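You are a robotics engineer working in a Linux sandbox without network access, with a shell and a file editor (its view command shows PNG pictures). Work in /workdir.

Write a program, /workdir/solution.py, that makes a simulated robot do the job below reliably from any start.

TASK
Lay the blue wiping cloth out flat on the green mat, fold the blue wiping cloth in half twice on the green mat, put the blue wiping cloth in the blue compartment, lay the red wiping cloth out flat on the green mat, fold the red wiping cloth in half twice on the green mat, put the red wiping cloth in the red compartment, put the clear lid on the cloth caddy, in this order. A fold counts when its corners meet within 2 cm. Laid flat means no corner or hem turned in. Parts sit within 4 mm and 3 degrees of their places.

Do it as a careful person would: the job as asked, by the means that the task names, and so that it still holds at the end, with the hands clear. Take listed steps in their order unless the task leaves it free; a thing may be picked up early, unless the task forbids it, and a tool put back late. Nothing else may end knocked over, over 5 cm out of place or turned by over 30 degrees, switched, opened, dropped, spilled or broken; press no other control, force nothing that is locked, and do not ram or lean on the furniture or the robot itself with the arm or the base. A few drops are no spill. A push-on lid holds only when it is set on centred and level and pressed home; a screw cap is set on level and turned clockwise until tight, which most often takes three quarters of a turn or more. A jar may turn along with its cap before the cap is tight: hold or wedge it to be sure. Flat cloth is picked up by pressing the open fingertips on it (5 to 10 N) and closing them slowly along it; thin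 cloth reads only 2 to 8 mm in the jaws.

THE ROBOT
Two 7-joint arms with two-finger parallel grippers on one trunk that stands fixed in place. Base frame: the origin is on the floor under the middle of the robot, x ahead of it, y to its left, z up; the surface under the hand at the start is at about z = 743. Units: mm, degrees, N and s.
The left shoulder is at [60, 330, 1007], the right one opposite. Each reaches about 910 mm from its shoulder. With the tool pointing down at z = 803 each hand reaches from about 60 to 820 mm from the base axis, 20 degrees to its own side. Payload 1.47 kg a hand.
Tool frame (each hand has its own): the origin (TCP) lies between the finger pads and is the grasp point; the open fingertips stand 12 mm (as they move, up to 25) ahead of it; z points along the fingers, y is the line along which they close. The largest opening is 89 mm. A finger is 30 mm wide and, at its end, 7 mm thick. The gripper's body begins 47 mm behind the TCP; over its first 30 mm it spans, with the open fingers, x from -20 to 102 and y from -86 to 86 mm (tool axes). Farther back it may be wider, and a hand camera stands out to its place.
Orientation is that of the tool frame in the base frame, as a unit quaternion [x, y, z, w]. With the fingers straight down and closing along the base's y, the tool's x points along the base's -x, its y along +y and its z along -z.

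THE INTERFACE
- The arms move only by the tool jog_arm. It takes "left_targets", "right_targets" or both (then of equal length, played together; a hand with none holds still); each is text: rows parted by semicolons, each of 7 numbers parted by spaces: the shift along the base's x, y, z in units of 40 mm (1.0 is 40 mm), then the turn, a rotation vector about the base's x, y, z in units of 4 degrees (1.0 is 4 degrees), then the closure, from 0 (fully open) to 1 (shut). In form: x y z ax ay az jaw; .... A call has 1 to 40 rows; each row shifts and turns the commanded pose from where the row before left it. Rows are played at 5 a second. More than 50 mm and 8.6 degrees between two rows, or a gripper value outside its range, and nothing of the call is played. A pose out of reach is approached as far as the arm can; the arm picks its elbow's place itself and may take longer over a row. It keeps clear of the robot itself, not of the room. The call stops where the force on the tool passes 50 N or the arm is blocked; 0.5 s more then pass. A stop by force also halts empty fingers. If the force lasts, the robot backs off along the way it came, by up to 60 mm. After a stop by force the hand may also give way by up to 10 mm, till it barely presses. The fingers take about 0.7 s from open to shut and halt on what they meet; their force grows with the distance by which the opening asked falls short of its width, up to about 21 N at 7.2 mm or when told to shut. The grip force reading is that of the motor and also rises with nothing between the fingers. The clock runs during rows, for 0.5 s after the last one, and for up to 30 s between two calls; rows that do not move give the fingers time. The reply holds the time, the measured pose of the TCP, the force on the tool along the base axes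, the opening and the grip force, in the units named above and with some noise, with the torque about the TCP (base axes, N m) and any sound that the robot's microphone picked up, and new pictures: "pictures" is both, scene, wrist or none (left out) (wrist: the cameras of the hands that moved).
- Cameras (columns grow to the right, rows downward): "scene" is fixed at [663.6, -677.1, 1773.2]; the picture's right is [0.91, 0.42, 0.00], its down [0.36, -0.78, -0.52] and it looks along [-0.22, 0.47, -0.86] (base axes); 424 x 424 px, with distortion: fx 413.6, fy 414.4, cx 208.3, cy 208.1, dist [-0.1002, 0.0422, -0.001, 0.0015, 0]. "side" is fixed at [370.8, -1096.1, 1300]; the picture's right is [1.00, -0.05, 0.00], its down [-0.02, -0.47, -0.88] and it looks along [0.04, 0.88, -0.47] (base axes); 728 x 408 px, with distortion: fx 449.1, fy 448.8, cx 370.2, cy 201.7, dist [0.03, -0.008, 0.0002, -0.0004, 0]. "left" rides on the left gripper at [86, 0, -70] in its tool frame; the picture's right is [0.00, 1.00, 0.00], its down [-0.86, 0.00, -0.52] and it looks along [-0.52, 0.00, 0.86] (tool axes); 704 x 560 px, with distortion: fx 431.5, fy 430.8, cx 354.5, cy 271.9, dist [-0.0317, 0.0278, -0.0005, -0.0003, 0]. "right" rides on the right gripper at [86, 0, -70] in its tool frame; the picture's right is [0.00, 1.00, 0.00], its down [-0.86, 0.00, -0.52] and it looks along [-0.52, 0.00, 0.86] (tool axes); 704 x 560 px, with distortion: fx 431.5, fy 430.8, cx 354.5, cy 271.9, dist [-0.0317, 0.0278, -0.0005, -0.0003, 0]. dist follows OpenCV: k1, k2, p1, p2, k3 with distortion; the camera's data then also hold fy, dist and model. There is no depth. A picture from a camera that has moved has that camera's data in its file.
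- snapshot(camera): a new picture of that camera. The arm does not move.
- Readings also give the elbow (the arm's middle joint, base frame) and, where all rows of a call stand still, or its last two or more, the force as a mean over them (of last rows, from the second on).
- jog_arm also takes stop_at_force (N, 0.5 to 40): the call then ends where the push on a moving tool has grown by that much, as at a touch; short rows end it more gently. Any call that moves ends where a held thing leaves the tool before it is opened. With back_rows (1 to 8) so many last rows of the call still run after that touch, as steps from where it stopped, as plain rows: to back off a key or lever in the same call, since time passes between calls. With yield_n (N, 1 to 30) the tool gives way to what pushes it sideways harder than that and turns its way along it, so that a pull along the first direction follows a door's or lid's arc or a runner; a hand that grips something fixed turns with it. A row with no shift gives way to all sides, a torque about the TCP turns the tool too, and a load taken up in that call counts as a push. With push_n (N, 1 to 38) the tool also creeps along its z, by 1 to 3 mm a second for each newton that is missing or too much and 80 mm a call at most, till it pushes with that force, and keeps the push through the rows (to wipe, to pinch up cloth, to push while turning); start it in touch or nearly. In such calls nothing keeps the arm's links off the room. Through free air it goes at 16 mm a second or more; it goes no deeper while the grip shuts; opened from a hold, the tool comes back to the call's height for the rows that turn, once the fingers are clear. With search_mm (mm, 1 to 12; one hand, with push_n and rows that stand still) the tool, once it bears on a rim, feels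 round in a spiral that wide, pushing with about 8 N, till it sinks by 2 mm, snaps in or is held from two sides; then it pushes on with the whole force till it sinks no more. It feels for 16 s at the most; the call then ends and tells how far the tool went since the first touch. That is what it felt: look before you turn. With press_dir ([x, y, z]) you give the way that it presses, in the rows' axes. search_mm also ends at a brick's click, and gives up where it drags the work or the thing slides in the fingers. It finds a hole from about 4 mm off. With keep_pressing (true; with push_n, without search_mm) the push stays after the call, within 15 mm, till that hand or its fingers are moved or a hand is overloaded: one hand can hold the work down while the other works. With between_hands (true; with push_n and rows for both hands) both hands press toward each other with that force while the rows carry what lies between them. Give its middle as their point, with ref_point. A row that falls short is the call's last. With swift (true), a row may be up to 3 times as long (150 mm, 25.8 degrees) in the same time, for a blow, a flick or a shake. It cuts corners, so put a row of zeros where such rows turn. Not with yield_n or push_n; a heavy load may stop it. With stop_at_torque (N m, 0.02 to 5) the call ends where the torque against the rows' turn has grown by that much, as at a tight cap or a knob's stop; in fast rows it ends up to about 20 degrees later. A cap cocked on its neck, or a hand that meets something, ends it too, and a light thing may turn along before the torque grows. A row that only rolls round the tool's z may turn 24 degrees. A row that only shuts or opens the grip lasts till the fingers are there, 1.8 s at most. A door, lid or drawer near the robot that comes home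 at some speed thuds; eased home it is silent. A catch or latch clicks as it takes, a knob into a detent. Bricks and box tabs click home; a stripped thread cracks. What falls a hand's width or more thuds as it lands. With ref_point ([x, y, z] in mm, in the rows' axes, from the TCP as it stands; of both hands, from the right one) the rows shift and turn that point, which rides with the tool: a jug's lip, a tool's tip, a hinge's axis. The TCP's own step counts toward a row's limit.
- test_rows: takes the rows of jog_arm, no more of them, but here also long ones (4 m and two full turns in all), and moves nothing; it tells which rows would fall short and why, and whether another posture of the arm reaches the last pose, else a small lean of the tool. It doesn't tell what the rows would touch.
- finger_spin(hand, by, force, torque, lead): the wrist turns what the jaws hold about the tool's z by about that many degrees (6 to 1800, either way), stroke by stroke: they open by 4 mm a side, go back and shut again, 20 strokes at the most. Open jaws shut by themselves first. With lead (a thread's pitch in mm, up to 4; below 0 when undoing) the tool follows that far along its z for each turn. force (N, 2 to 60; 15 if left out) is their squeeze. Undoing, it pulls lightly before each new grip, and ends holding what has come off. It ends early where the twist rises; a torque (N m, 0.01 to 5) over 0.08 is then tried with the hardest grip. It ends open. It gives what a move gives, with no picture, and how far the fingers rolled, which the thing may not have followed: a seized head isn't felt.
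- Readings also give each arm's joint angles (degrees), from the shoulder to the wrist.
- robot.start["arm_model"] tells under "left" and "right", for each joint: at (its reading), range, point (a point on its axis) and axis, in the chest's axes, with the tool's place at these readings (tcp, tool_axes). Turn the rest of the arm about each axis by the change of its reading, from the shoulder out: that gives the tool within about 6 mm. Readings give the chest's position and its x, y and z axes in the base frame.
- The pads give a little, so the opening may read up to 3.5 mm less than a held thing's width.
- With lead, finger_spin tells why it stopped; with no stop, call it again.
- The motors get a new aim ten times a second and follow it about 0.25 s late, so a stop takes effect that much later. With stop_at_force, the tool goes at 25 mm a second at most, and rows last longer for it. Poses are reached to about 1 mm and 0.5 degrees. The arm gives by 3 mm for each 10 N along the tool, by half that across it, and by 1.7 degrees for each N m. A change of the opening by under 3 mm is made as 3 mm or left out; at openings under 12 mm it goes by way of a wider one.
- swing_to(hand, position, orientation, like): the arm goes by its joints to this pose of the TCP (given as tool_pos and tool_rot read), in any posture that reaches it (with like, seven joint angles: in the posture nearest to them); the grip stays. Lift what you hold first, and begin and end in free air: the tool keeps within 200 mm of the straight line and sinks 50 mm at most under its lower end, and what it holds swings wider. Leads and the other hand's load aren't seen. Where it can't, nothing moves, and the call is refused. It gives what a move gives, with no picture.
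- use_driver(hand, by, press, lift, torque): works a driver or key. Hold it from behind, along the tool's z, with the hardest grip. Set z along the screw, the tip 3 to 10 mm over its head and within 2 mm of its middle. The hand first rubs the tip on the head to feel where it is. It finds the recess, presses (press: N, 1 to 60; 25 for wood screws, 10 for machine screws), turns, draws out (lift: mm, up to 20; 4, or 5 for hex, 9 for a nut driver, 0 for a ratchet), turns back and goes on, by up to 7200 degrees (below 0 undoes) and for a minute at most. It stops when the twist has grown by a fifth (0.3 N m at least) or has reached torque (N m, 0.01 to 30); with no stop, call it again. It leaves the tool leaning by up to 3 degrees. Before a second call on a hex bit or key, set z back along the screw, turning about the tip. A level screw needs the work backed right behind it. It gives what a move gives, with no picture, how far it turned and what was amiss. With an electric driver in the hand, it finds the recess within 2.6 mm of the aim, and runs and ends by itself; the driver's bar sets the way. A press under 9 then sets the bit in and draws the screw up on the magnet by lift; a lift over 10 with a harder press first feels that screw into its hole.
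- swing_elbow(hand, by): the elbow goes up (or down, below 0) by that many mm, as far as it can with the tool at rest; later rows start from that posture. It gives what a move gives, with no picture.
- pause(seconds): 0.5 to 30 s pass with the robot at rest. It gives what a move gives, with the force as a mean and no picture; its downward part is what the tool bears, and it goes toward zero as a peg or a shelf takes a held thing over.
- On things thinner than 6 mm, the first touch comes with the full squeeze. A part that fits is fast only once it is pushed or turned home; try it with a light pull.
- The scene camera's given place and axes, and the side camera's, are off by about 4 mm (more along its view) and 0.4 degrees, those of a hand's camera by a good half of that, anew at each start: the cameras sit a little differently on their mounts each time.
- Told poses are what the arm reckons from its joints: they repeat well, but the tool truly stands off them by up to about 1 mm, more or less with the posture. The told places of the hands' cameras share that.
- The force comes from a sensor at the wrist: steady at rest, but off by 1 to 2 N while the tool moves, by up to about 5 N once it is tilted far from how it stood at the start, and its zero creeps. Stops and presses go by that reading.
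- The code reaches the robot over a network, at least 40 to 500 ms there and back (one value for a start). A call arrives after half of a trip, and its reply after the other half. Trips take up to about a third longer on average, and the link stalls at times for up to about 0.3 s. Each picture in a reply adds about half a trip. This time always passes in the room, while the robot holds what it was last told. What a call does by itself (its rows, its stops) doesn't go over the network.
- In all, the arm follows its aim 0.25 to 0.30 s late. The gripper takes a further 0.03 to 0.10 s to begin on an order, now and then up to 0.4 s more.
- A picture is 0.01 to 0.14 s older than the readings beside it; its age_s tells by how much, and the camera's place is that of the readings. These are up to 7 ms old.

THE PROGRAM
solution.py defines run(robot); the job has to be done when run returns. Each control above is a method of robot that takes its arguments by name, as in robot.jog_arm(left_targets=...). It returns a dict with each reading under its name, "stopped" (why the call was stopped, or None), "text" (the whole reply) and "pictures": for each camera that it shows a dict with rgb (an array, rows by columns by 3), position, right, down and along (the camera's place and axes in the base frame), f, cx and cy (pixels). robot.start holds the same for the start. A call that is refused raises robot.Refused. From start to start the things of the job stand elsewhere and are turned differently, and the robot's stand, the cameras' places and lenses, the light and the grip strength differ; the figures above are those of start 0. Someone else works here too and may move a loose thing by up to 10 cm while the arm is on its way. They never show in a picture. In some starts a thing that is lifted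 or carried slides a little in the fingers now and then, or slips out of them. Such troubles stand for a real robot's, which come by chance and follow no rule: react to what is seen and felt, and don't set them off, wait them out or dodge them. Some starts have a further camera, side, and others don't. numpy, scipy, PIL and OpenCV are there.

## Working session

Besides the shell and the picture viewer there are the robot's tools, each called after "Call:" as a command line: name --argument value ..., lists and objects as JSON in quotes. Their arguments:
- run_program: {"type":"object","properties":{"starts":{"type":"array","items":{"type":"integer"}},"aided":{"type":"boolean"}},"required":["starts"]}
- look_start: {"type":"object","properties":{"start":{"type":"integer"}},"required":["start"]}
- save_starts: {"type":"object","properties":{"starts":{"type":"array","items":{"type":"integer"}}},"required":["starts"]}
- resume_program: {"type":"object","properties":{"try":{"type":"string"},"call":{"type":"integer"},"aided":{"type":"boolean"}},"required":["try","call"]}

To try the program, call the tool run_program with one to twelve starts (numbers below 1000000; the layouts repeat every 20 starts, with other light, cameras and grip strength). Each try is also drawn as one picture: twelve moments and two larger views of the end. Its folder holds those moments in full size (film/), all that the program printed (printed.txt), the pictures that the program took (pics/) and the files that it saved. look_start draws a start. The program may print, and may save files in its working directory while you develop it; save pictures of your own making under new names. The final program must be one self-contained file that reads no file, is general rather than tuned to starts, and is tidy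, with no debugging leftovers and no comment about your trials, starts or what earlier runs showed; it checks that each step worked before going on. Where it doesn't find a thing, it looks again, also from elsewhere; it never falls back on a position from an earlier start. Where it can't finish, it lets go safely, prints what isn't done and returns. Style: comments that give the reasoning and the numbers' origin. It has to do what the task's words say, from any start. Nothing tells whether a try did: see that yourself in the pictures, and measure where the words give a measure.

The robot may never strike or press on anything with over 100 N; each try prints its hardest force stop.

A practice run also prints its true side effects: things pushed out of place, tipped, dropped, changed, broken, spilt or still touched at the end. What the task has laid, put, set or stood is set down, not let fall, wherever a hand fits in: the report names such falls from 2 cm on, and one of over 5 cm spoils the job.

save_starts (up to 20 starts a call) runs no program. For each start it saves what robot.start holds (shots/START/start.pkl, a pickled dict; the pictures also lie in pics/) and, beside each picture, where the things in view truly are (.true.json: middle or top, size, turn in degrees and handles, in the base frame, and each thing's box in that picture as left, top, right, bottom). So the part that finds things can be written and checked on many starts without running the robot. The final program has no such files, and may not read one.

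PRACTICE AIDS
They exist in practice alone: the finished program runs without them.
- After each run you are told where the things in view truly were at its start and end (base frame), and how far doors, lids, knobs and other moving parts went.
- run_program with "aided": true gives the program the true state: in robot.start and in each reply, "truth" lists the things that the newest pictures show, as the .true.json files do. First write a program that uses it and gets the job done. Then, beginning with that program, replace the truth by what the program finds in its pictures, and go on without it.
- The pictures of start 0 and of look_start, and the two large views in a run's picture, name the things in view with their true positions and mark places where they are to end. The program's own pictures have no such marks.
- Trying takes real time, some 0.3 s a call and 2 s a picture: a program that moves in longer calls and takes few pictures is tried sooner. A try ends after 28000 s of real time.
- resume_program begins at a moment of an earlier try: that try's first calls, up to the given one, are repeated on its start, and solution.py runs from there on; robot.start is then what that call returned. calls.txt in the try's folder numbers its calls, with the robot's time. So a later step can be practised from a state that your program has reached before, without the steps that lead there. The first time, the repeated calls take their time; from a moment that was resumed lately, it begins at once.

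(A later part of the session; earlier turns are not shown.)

View /workdir/t.png

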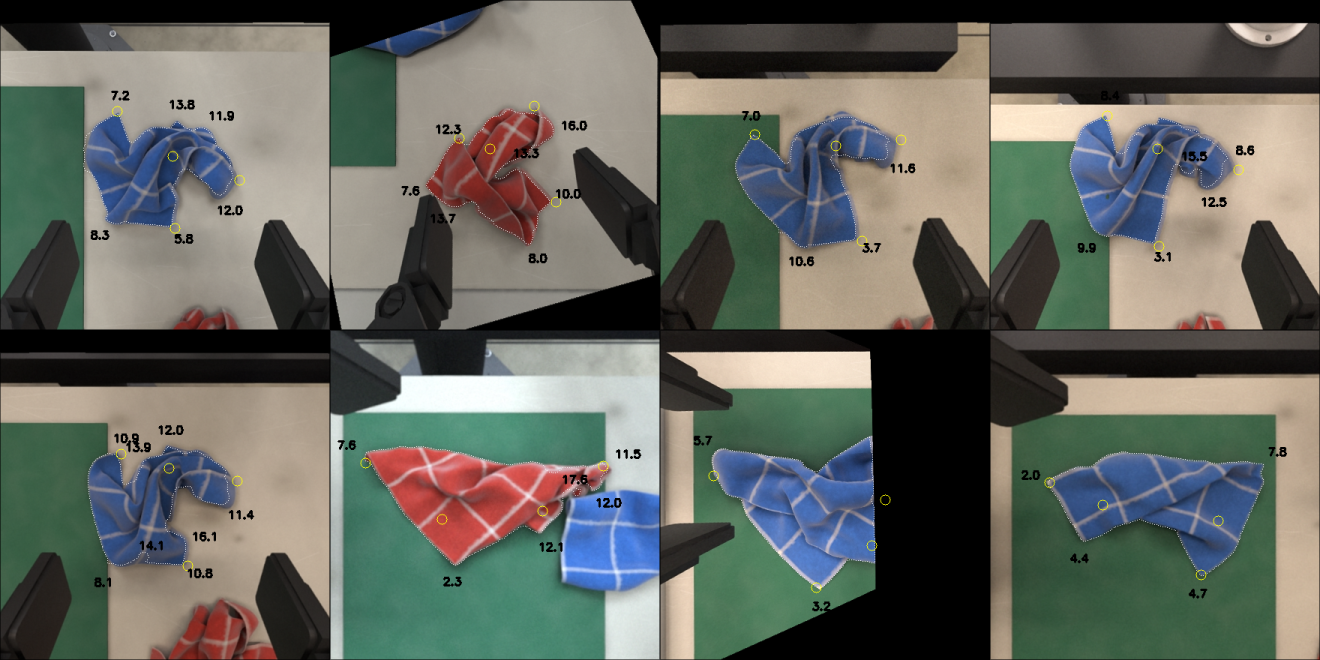

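```bash
cd /workdir; ls; ls dev src runs; cat src/a_motion.py
```

```text
dev
ov0.png
ov1.png
pics
runs
shots
solution.py
src
start0
t.png
dev:
base.py
e1.py
e2.py
e3.py
e4.py
e5.py
e6.py
e7.py
e8.py
mk.sh
showk.py
testcorn.py
tile.py
vis.py

runs:
002_start0
003_start0
004_start0
005_start0
006_start0
007_start0
008_start0
009_start0
010_start1
010_start2
010_start3
010_start5

src:
a_motion.py
b_vision.py
"""Lay out, fold twice and stow two wiping cloths, then put the lid on their caddy.

Units are mm, degrees and N, in the base frame. A pose is
[x, y, z of the shut fingertips, yaw, pitch, roll, opening].
"""
import cv2
import numpy as np
from scipy.spatial.transform import Rotation

HANDS = ("left", "right")
MAT_Z = 743.0       # top of the mat, as the task gives it
TABLE_Z = 740.0     # the mat is 3 mm thick
TRAVEL_Z = 840.0    # clears the caddy's rim (50 mm) and a crumpled cloth (60 mm)
TIP = 24.5          # shut fingertips ahead of the TCP
CAMERA = np.array([86.0, 0.0, -70.0 - TIP])  # hand camera from the fingertips, tool axes
LOOK_PITCH = 31.2   # the camera leans by this much, so this pitch points it straight down
REACH = 632.0       # shoulder to wrist: the links add up to 649, less a margin
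GIVE = 0.33         # mm that the arm gives along the tool for each N
# Yaws that joint 7 allows (its range is 350 degrees, the middle is not at yaw 0).
YAW_RANGE = {"left": (-15.0, 300.0), "right": (-300.0, 15.0)}
# Side by side the hands point their cameras the same way: facing cameras would meet.
PAIR_YAW = {"left": 270.0, "right": -90.0}


class Trouble(Exception):
    """A step did not work; the caller lets go, looks again and starts it anew."""


# ---------------------------------------------------------------- geometry

def unit(v):
    v = np.asarray(v, float)
    return v / max(np.linalg.norm(v), 1e-9)


def length(v):
    return float(np.linalg.norm(v))


def across(v):
    """v turned by 90 degrees in the table's plane."""
    return np.array([-v[1], v[0]])


def pose(xy, z, yaw, opening=0.0, pitch=0.0):
    return np.array([xy[0], xy[1], z, yaw, pitch, 0.0, opening], float)


def changed(p, by=(0, 0, 0), **fields):
    p = np.array(p, float)
    for name, value in fields.items():
        p[("x", "y", "z", "yaw", "pitch", "roll", "opening").index(name)] = value
    p[:3] += by
    return p


FINGERS_DOWN = np.diag([-1.0, 1.0, -1.0])


def orientation(yaw, pitch, roll):
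    return FINGERS_DOWN @ Rotation.from_euler("ZYX", [-yaw, pitch, roll], degrees=True).as_matrix()


def yaw_for(hand, ridge, near):
    """The yaw next to `near` that lays the fingers' width along the line `ridge`."""
    low, high = YAW_RANGE[hand]
    yaws = np.degrees(np.arctan2(ridge[1], ridge[0])) + 180.0 * np.arange(-3, 4)
    yaws = yaws[(yaws >= low) & (yaws <= high)]
    return float(yaws[np.argmin(abs(yaws - near))])


def tip_shortfall(opening):
    """How far open fingertips stand behind shut ones: they swing on 55 mm links."""
    return TIP + 30.0 - np.sqrt(55.0 ** 2 - (opening / 2 - 9.0) ** 2)


def hand_balls(tcp, axes, opening):
    """The hand as balls (centres, radii): fingers, body, camera, its strut, box, wrist."""
    half = opening / 2
    balls = np.array([
        [0, half + 6, 5, 19], [0, -half - 6, 5, 19], [0, half + 22, -40, 22],
        [0, -half - 22, -40, 22], [0, 22, -70, 40], [0, -22, -70, 40], [0, 0, -125, 52],
        [88, 0, -78, 22], [58, 0, -105, 14], [-48, 0, -95, 27], [0, 0, -185, 46],
        [0, 0, -245, 52], [0, 0, -280, 52]], float)
    return tcp + balls[:, :3] @ axes.T, balls[:, 3]


# ---------------------------------------------------------------- motion

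class Arms:
    """Turns poses into jog rows and keeps the two hands off each other."""

    def __init__(self, robot):
        self.robot = robot
        self.reading = dict(robot.start)
        self.shoulder = {h: np.array([60.0, 330.0 * s, 1007.0]) for h, s in zip(HANDS, (1, -1))}
        self.pose, self.aim = {}, {}
        for hand, side in zip(HANDS, (1, -1)):
            # Joint 7 reads about -135 at yaw 0; that tells which full turn the yaw is in.
            yaw = side * (self.reading[hand + "_joint angles"][6] + 135.0)
            width = self.width(hand)
            self.pose[hand] = pose((0, 0), 0, yaw, width if width > 12 else 0.0)
            self.resync(hand)

    def width(self, hand):
        return self.reading[hand + "_grip_width"]

    def force(self, hand):
        return np.array(self.reading[hand + "_contact_force"], float)

    def axes(self, hand):
        return Rotation.from_quat(self.reading[hand + "_tool_rot"]).as_matrix()

    def tip(self, hand):
        return np.array(self.reading[hand + "_tool_pos"]) + TIP * self.axes(hand)[:, 2]

    def resync(self, hand):
        """After a stop the rows go on from where the hand is, not from where it was sent."""
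        axes, force, p = self.axes(hand), self.force(hand), self.pose[hand]
        p[:3] = self.tip(hand) - GIVE / 2 * (force + axes[:, 2] * (force @ axes[:, 2]))
        turn, p[4], p[5] = Rotation.from_matrix(FINGERS_DOWN @ axes).as_euler("ZYX", degrees=True)
        p[3] += (-turn - p[3] + 180) % 360 - 180
        self.aim[hand] = (p[:3] - TIP * axes[:, 2], axes)

    def stretch_of(self, hand, tip, axes):
        """Shoulder to wrist. The wrist lies 247 behind the TCP and 76 off the tool's axis."""
        v = self.shoulder[hand] - (tip - (TIP + 247.0) * axes[:, 2])
        along = v @ axes[:, 2]
        return np.hypot(along, np.sqrt(max(v @ v - along ** 2, 0.0)) - 76.0)

    def reaches(self, hand, xy):
        """Whether the hand gets to the table there with its fingers straight down."""
        away = length(np.asarray(xy) - self.shoulder[hand][:2])
        return away > 170 and self.stretch_of(hand, np.array([*xy, MAT_Z]), FINGERS_DOWN) <= REACH

    def frame(self, hand, p):
        """TCP and axes of a pose. Beyond the reach, the fingers lean outward to get there."""
        axes = orientation(*p[3:6])
        if self.stretch_of(hand, p[:3], axes) > REACH:
            hinge = np.cross(unit([*(p[:2] - self.shoulder[hand][:2]), 0]), [0, 0, 1])
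            low, high = 0.0, np.radians(50)
            for _ in range(9):
                lean = (low + high) / 2
                leant = Rotation.from_rotvec(hinge * lean).as_matrix() @ axes
                low, high = (lean, high) if self.stretch_of(hand, p[:3], leant) > REACH else (low, lean)
            axes = leant
        return p[:3] - TIP * axes[:, 2], axes

    def gap(self, poses):
        """Free space between the hands; a hand that is not named stays where it is."""
        both = {**self.pose, **poses}
        (a, ra), (b, rb) = (hand_balls(*self.frame(h, both[h]), both[h][6]) for h in HANDS)
        return float((np.linalg.norm(a[:, None] - b, axis=2) - ra[:, None] - rb).min())

    def plan(self, ways, step, hold):
        """Rows (one pose for each hand) through the waypoints, `step` mm apart at most."""
        ways = {h: np.atleast_2d(np.array(w, float)) for h, w in ways.items()}
        rows, at = [], {h: self.pose[h] for h in ways}
        for i in range(max(map(len, ways.values()))):
            to = {h: w[min(i, len(w) - 1)] for h, w in ways.items()}
            count = 1
            for h in ways:
                lean = [Rotation.from_matrix(self.frame(h, p)[1] @ orientation(*p[3:6]).T)
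                        for p in (at[h], to[h])]
                turn = length((to[h] - at[h])[3:6]) + 1.5 * np.degrees((lean[0] * lean[1].inv()).magnitude())
                # A row may be 50 mm and 8.6 degrees long.
                count = max(count, length((to[h] - at[h])[:3]) / step, turn / 8.0)
            count = int(np.ceil(count - 1e-6))
            rows += [{h: at[h] + (to[h] - at[h]) * k / count for h in ways} for k in range(1, count + 1)]
            at = to
        return rows + [at] * hold

    def is_clear(self, rows):
        limit = min(6.0, self.gap({}) - 1.0)
        return all(self.gap(row) >= limit for row in rows)

    def jog_rows(self, rows):
        """Rows as numbers for jog_arm, with the frames they lead to; long ones are split."""
        out, aim = [], dict(self.aim)
        for row in rows:
            goal = {h: self.frame(h, p) for h, p in row.items()}
            steps = {h: (tcp - aim[h][0], Rotation.from_matrix(axes @ aim[h][1].T).as_rotvec(degrees=True))
                     for h, (tcp, axes) in goal.items()}
            parts = int(max(max(length(s) / 49.5, length(t) / 8.5) for s, t in steps.values())) + 1
            numbers = {h: [*(s / 40 / parts), *(t / 4 / parts), np.clip(1 - row[h][6] / 89, 0, 1)]
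                       for h, (s, t) in steps.items()}
            for k in range(1, parts + 1):
                frames = {h: (aim[h][0] + s * k / parts,
                              Rotation.from_rotvec(t * k / parts, degrees=True).as_matrix() @ aim[h][1])
                          for h, (s, t) in steps.items()}
                out.append((row, numbers, frames))
            aim.update(goal)
        return out

    def move(self, ways, step=44.0, hold=0, **options):
        """Play the waypoints of one hand or both. Returns whether a touch ended the call."""
        rows = self.plan(ways, step, hold)
        if not self.is_clear(rows):
            raise Trouble("the hands would touch each other")
        rows = self.jog_rows(rows)
        for first in range(0, len(rows), 40):
            part = rows[first:first + 40]
            targets = {h + "_targets": ";".join(" ".join("%.5f" % v for v in numbers[h])
                                                for _, numbers, _ in part) for h in ways}
            reply = self.robot.jog_arm(**targets, **options)
            self.reading.update(reply)
            astray = False
            for h in ways:
                self.pose[h], self.aim[h] = part[-1][0][h].copy(), part[-1][2][h]
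                turned = np.degrees(Rotation.from_matrix(self.axes(h) @ self.aim[h][1].T).magnitude())
                off = length(self.tip(h) - self.pose[h][:3]) - GIVE * length(self.force(h))
                if reply["stopped"] or off > 6 or turned > 4:
                    self.resync(h)
                    astray = astray or off > 15 or turned > 20
            if reply["stopped"] and "stop_at_force" in options:
                return True
            if reply["stopped"] or astray:
                raise Trouble(reply["stopped"] or "an arm fell short of its way")
        return False

    def shift(self, hands, by=(0, 0, 0), step=44.0, hold=0, **fields):
        self.move({h: changed(self.pose[h], by, **fields) for h in hands}, step, hold)

    def spin(self, hand, yaw):
        """Turn an empty upright hand on the spot: rows that only roll may be 24 degrees."""
        p = self.pose[hand]
        count = int(abs(yaw - p[3]) / 23) + 1
        rows = [{hand: changed(p, yaw=y)} for y in np.linspace(p[3], yaw, count + 1)[1:]]
        upright = self.aim[hand][1][2, 2] < -0.9999 and self.frame(hand, p)[1][2, 2] < -0.9999
        if upright and self.is_clear(rows):
            row = "0 0 0 0 0 %.5f %.5f" % ((yaw - p[3]) / count / 4, np.clip(1 - p[6] / 89, 0, 1))
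            turn = Rotation.from_euler("z", yaw - p[3], degrees=True).as_matrix()
            self.reading.update(self.robot.jog_arm(**{hand + "_targets": ";".join([row] * count)}))
            self.pose[hand], self.aim[hand] = rows[-1][hand], (self.aim[hand][0], turn @ self.aim[hand][1])
            if self.reading["stopped"] or length(self.axes(hand) - self.aim[hand][1]) > 0.1:
                self.resync(hand)

    def travel(self, goals):
        """Take empty hands to their goals over everything on the table."""
        low = [h for h in goals if self.pose[h][2] < TRAVEL_Z - 15]
        if low and any(abs(goals[h][3] - self.pose[h][3]) > 110 for h in low):
            self.shift(low, z=TRAVEL_Z)
        for h, goal in goals.items():
            if abs(goal[3] - self.pose[h][3]) > 110:
                self.spin(h, goal[3])

        def way(h):
            here, goal = self.pose[h], goals[h]
            points = [changed(here, z=TRAVEL_Z)] if here[2] < TRAVEL_Z - 15 else []
            return points + ([changed(goal, z=TRAVEL_Z)] if goal[2] < TRAVEL_Z - 15 else []) + [goal]

        if self.is_clear(self.plan({h: way(h) for h in goals}, 46.0, 0)):
            self.move({h: way(h) for h in goals}, 46.0)
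            return
        # One after the other, beginning with the hand that has its way free.
        for h in sorted(goals, key=lambda h: not self.is_clear(self.plan({h: way(h)}, 46.0, 0))):
            self.move({h: way(h)}, 46.0)

    def picture(self, camera):
        reply = self.robot.snapshot(camera=camera)
        self.reading.update(reply)
        shot = dict(reply["pictures"][camera])
        if camera in HANDS:
            shot["hand"] = (self.tip(camera), self.axes(camera), self.width(camera))
        return shot


def look_pose(xy, height, yaw):
    """Puts the hand's camera `height` over xy, looking straight down past open fingers."""
    tip = np.array([*xy, MAT_Z + height]) - orientation(yaw, LOOK_PITCH, 0) @ CAMERA
    return pose(tip, tip[2], yaw, 89.0, LOOK_PITCH)
```

```bash
cd /workdir; cat src/b_vision.py; cat dev/testcorn.py; cat dev/tile.py; cat dev/showk.py
```

```text
# ---------------------------------------------------------------- vision

SIDE = 272.0        # a cloth's side, measured on one that lies flat
CELL = SIDE / 4     # its white stripes part it into 4 by 4 squares


def project(shot, points):
    """Pixels of base-frame points; points that the lens model cannot place get -9."""
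    d = np.asarray(points, float) - shot["position"]
    depth = d @ shot["along"]
    x, y = d @ shot["right"] / np.maximum(depth, 1), d @ shot["down"] / np.maximum(depth, 1)
    k1, k2, p1, p2, k3 = shot.get("dist", np.zeros(5))
    r = x * x + y * y
    gain = 1 + r * (k1 + r * (k2 + r * k3))
    u = shot["cx"] + shot["f"] * (x * gain + 2 * p1 * x * y + p2 * (r + 2 * x * x))
    v = shot["cy"] + shot.get("fy", shot["f"]) * (y * gain + p1 * (r + 2 * y * y) + 2 * p2 * x * y)
    return np.where(((depth < 1) | (r > 1.6))[..., None], -9.0, np.stack([u, v], -1))


def rays(shot, pixels):
    """Base-frame directions of pixels."""
    lens = np.array([[shot["f"], 0, shot["cx"]], [0, shot.get("fy", shot["f"]), shot["cy"]], [0, 0, 1]])
    flat = cv2.undistortPoints(np.asarray(pixels, float).reshape(-1, 1, 2), lens,
                               np.asarray(shot.get("dist", np.zeros(5)), float))[:, 0]
    return shot["along"] + flat[:, :1] * shot["right"] + flat[:, 1:] * shot["down"]


def finger_mask(shot):
    """The part of a hand camera's picture that its own fingers cover."""
    mask = np.zeros(shot["rgb"].shape[:2], np.uint8)
    if "hand" in shot:
        tip, axes, opening = shot["hand"]
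        end = 2 - tip_shortfall(opening)
        for side in (1, -1):
            # 30 mm wide, and thicker toward the knuckle than the 7 mm at the end.
            box = [[x, side * (opening / 2 + y), z] for x in (-17, 17)
                   for y, z in ((-2, end), (10, end), (-2, -62), (34, -62), (18, end - 25))]
            d = (tip + np.array(box) @ axes.T) - shot["position"]
            pixels = np.stack([d @ shot["right"], d @ shot["down"]], 1) / (d @ shot["along"])[:, None]
            pixels = pixels * shot["f"] + [shot["cx"], shot["cy"]]
            cv2.fillConvexPoly(mask, cv2.convexHull(pixels.astype(np.int32)), 1)
    return mask


def colour_mask(rgb, colour):
    """Ratios of the channels, so that shade and exposure drop out."""
    r, g, b = (cv2.GaussianBlur(rgb.astype(np.float32), (0, 0), 0.7) + 2).transpose(2, 0, 1)
    if colour == "blue":
        return (b > 1.4 * r) & (b > 1.13 * g) & (b > 28)
    if colour == "red":
        # Green no higher than a little over blue keeps orange things out.
        return (r > 1.6 * g) & (r > 1.5 * b) & (g < 1.6 * b) & (r > 32)
    return (g > 1.25 * r) & (g > 1.08 * b) & (g > 20)


def disc(size):
    return cv2.getStructuringElement(cv2.MORPH_ELLIPSE, (size, size))


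class TopView:
    """A picture laid onto a level plane, one pixel a millimetre, indexed [x, y]."""

    def __init__(self, shot, centre, half=(330, 380), z=MAT_Z + 1.5):
        self.shot = shot
        self.origin = np.round(np.asarray(centre, float) - half)
        x, y = np.meshgrid(*(self.origin[i] + np.arange(2 * half[i]) for i in (0, 1)), indexing="ij")
        pixels = project(shot, np.stack([x, y, np.full_like(x, z)], -1)).astype(np.float32)
        self.rgb = cv2.remap(shot["rgb"], pixels, None, cv2.INTER_LINEAR)
        free = 1 - finger_mask(shot)
        free[:1], free[-1:], free[:, :1], free[:, -1:] = 0, 0, 0, 0
        self.seen = cv2.remap(free, pixels, None, cv2.INTER_NEAREST)
        self.seen[:1], self.seen[-1:], self.seen[:, :1], self.seen[:, -1:] = 0, 0, 0, 0
        # Stripes and hems are near grey, the cloth between them is not.
        smooth = cv2.GaussianBlur(self.rgb.astype(np.float32), (0, 0), 0.8) + 2
        self.greyness = smooth.min(2) / smooth.max(2)

    def sample(self, layer, points):
        index = (np.asarray(points, float) - self.origin).astype(np.float32)
        flat = index.reshape(1, -1, 2)[..., ::-1].copy()
        return cv2.remap(layer.astype(np.float32), flat, None, cv2.INTER_LINEAR).reshape(index.shape[:-1])

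    def patches(self, mask, least=1500):
        """The connected parts of a mask with their holes filled, largest first."""
        mask = cv2.morphologyEx(mask.astype(np.uint8) & self.seen, cv2.MORPH_OPEN, disc(3))
        mask = cv2.morphologyEx(mask, cv2.MORPH_CLOSE, disc(11))  # bridges the 5 mm stripes
        found = cv2.findContours(mask, cv2.RETR_EXTERNAL, cv2.CHAIN_APPROX_NONE)[0]
        found = sorted((c for c in found if cv2.contourArea(c) >= least), key=cv2.contourArea)
        return [Patch(self, c) for c in found[::-1]]

    def cloths(self, colour):
        body = colour_mask(self.rgb, colour)
        green = colour_mask(self.rgb, "green")
        # A pale hem shows only against the mat: it is what lies between the two colours.
        near = [cv2.dilate(m.astype(np.uint8), disc(13)) > 0 for m in (body, green)]
        table = cv2.morphologyEx((~body & ~green).astype(np.uint8), cv2.MORPH_OPEN, disc(13)) > 0
        return self.patches(body | (near[0] & near[1] & ~green & ~table))


class Patch:
    """An outline in a top view. It runs anticlockwise, so the inside is on its left."""

    def __init__(self, view, contour):
        self.view = view
        self.mask = np.zeros(view.seen.shape, np.uint8)
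        cv2.drawContours(self.mask, [contour], -1, 1, -1)
        self.area = float(self.mask.sum())
        self.centre = np.argwhere(self.mask).mean(0) + view.origin
        points = contour[:, 0, ::-1].astype(float) + view.origin
        if np.sum(points[:, 0] * np.roll(points[:, 1], -1) - points[:, 1] * np.roll(points[:, 0], -1)) < 0:
            points = points[::-1]
        # Smoothed over the pixel steps, with a point each millimetre.
        points = sum(np.roll(points, k, 0) for k in range(-2, 3)) / 5
        run = np.concatenate([[0], np.cumsum(np.linalg.norm(np.diff(points, axis=0), axis=1))])
        self.outline = np.stack([np.interp(np.arange(run[-1]), run, points[:, i]) for i in (0, 1)], 1)
        self.hidden = view.sample(cv2.erode(view.seen, disc(9)), self.outline) < 0.5
        self.whole = self.hidden.sum() < 12

    def box(self):
        """Smallest rectangle round it: centre, the axis nearest to x, size along and across that."""
        centre, size, angle = cv2.minAreaRect(self.outline.astype(np.float32))
        axis, size = np.array([np.cos(np.radians(angle)), np.sin(np.radians(angle))]), np.array(size)
        if abs(axis[0]) < abs(axis[1]):
            axis, size = across(axis), size[::-1]
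        return np.array(centre), axis * np.sign(axis[0]), size

    def stretch(self, first, last):
        return self.outline[np.arange(first, last, 1 if last > first else -1) % len(self.outline)]

    def first_stripe(self, start, along, inward):
        """How far along an edge the first stripe crosses it, or None."""
        far, deep = np.arange(12.0, CELL + 22), np.arange(9.0, 34.0, 3.0)
        points = start + far[:, None, None] * along + deep[:, None] * inward
        inside = self.view.sample(cv2.erode(self.mask, disc(7)), points) > 0.9
        grey = self.view.sample(self.view.greyness, points)
        if inside.sum() < 60:
            return None
        rise = np.where(inside, grey - np.percentile(grey[inside], 30), 0)
        hits = [far[np.argmax(line > 0.17)] + 2 for line in rise.T if (line > 0.17).any()]
        return float(np.median(hits)) if len(hits) > len(deep) / 2 else None

    def corners(self):
        """The outline's sharp outward bends."""
        ahead, behind = (np.roll(self.outline, k, 0) - self.outline for k in (-22, 22))
        angle = np.degrees(np.arctan2(ahead[:, 0] * behind[:, 1] - ahead[:, 1] * behind[:, 0],
                                      (ahead * behind).sum(1))) % 360
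        least = np.min([np.roll(angle, k) for k in range(-20, 21)], 0)
        return [Corner(self, i) for i in np.flatnonzero((angle == least) & (angle < 135))
                if not self.hidden[i]]

    def foothold(self, wish, ridge, opening, room=24):
        """The place nearest to `wish` where both open fingertips stand on the cloth."""
        shifts = np.mgrid[-room:room + 1:2, -room:room + 1:2].reshape(2, -1).T
        shifts = shifts[np.argsort(np.linalg.norm(shifts, axis=1))]
        cover = []
        for side in (1, -1):
            sole = [u * ridge + side * (opening / 2 + v) * across(ridge)
                    for u in np.linspace(-14, 14, 8) for v in (1, 4, 7)]
            cover.append(self.view.sample(self.mask, wish + shifts[:, None] + np.array(sole)).mean(1))
        cover = np.minimum(*cover)
        return wish + shifts[np.argmax(cover >= min(0.85, cover.max()))]


def fit_line(points):
    """Middle, direction (first to last) and scatter of points."""
    middle = points.mean(0)
    way = np.linalg.svd(points - middle, full_matrices=False)[2][0]
    return middle, way * np.sign(way @ (points[-1] - points[0])), float(np.std((points - middle) @ across(way)))


class Corner:
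    """A bend of a cloth's outline, and how much it looks like one of the cloth's own corners."""

    def __init__(self, patch, index):
        self.index = index
        self.place = patch.outline[index]
        (a, self.ahead, rough_a), (b, self.behind, rough_b) = (
            fit_line(patch.stretch(index + 6 * s, index + 48 * s)) for s in (1, -1))
        self.angle = np.degrees(np.arccos(np.clip(self.ahead @ self.behind, -1, 1)))
        self.inward = unit(self.ahead + self.behind)
        self.blunt = 0.0
        if 40 < self.angle < 140:
            meet = a + self.ahead * np.linalg.solve(np.stack([self.ahead, -self.behind], 1), b - a)[0]
            self.blunt = length(meet - self.place)
            if self.blunt < 8:
                self.place = meet
        # An own corner is square and straight, and its two stripes lie one cell in.
        self.stripes = (patch.first_stripe(self.place, self.ahead, across(self.ahead)),
                        patch.first_stripe(self.place, self.behind, -across(self.behind)))
        self.doubt = (abs(self.angle - 90) / 12 + (rough_a + rough_b) / 2 + max(0.0, self.blunt - 3) / 3
                      + sum(1.5 if s is None else min(abs(s - CELL) / 10, 3.0) for s in self.stripes))
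import sys, pickle, glob
exec(open('/workdir/src/a_motion.py').read() + open('/workdir/src/b_vision.py').read())
ims = []
for f in sys.argv[3:]:
    cam, t, mat = pickle.load(open(f, 'rb')); c = np.array(t['centre'][:2]); col = t['name'].split()[0]
    v = TopView(cam, c, (220, 220)); P = min(v.cloths(col), key=lambda p: length(p.centre - c))
    im = v.rgb[:, :, ::-1].copy(); im[v.seen == 0] //= 3
    px = lambda p: (int(round(p[1] - v.origin[1])), int(round(p[0] - v.origin[0])))
    for p in P.outline[::3]: im[px(p)[::-1]] = (255, 255, 255)
    for k in t['own_corners']: cv2.circle(im, px(k), 7, (0, 255, 255), 1)
    for k in P.corners():
        cv2.putText(im, '%.1f' % k.doubt, px(k.place - 22 * k.inward + [4, -12]), 0, 0.5, (0, 0, 0), 2)
    ims.append(cv2.resize(im, (int(sys.argv[2]),) * 2, interpolation=cv2.INTER_AREA))
cols = int(sys.argv[1])
while len(ims) % cols: ims.append(np.zeros_like(ims[0]))
cv2.imwrite('/workdir/t.png', np.vstack([np.hstack(ims[i:i + cols]) for i in range(0, len(ims), cols)]))
#!/usr/bin/env python3
import sys, cv2, numpy as np, os
# usage: tile.py cols width files...
cols, w = int(sys.argv[1]), int(sys.argv[2]); ims = []
for f in sys.argv[3:]:
    im = cv2.imread(f); h = int(w * 0.8)
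    k = min(w / im.shape[1], h / im.shape[0]); im = cv2.resize(im, None, fx=k, fy=k, interpolation=cv2.INTER_AREA if k < 1 else cv2.INTER_CUBIC)
    o = np.zeros((h, w, 3), np.uint8); o[:im.shape[0], :im.shape[1]] = im[:h, :w]
    cv2.putText(o, os.path.basename(f)[:-4], (4, 14), 0, 0.45, (0, 255, 255), 1); ims.append(o)
while len(ims) % cols: ims.append(np.zeros_like(ims[0]))
cv2.imwrite('/workdir/t.png', np.vstack([np.hstack(ims[i:i + cols]) for i in range(0, len(ims), cols)]))
import sys, pickle, numpy as np, cv2
exec(open('/workdir/dev/vis.py').read())
cols = int(sys.argv[1]); sz = int(sys.argv[2]); ims = []
for f in sys.argv[3:]:
    cam, t, mat = pickle.load(open(f, 'rb')); c = np.array(t['centre'][:2]); o = c - 220
    im = ortho(cam, o[0], o[1], 440, 440)[0][:, :, ::-1].copy()
    for i, k in enumerate(t['own_corners']):
        p = (int(k[1] - o[1]), int(k[0] - o[0])); cv2.circle(im, p, 7, (0, 255, 255), 1)
    cv2.putText(im, f.split('/')[-2] + ' ' + f.split('/')[-1][2:-4] + ' %.2f' % t['lies_open'], (4, 14), 0, 0.5, (0, 255, 255), 1)
    ims.append(cv2.resize(im, (sz, sz), interpolation=cv2.INTER_AREA))
while len(ims) % cols: ims.append(np.zeros_like(ims[0]))
cv2.imwrite('/workdir/t.png', np.vstack([np.hstack(ims[i:i + cols]) for i in range(0, len(ims), cols)]))
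```

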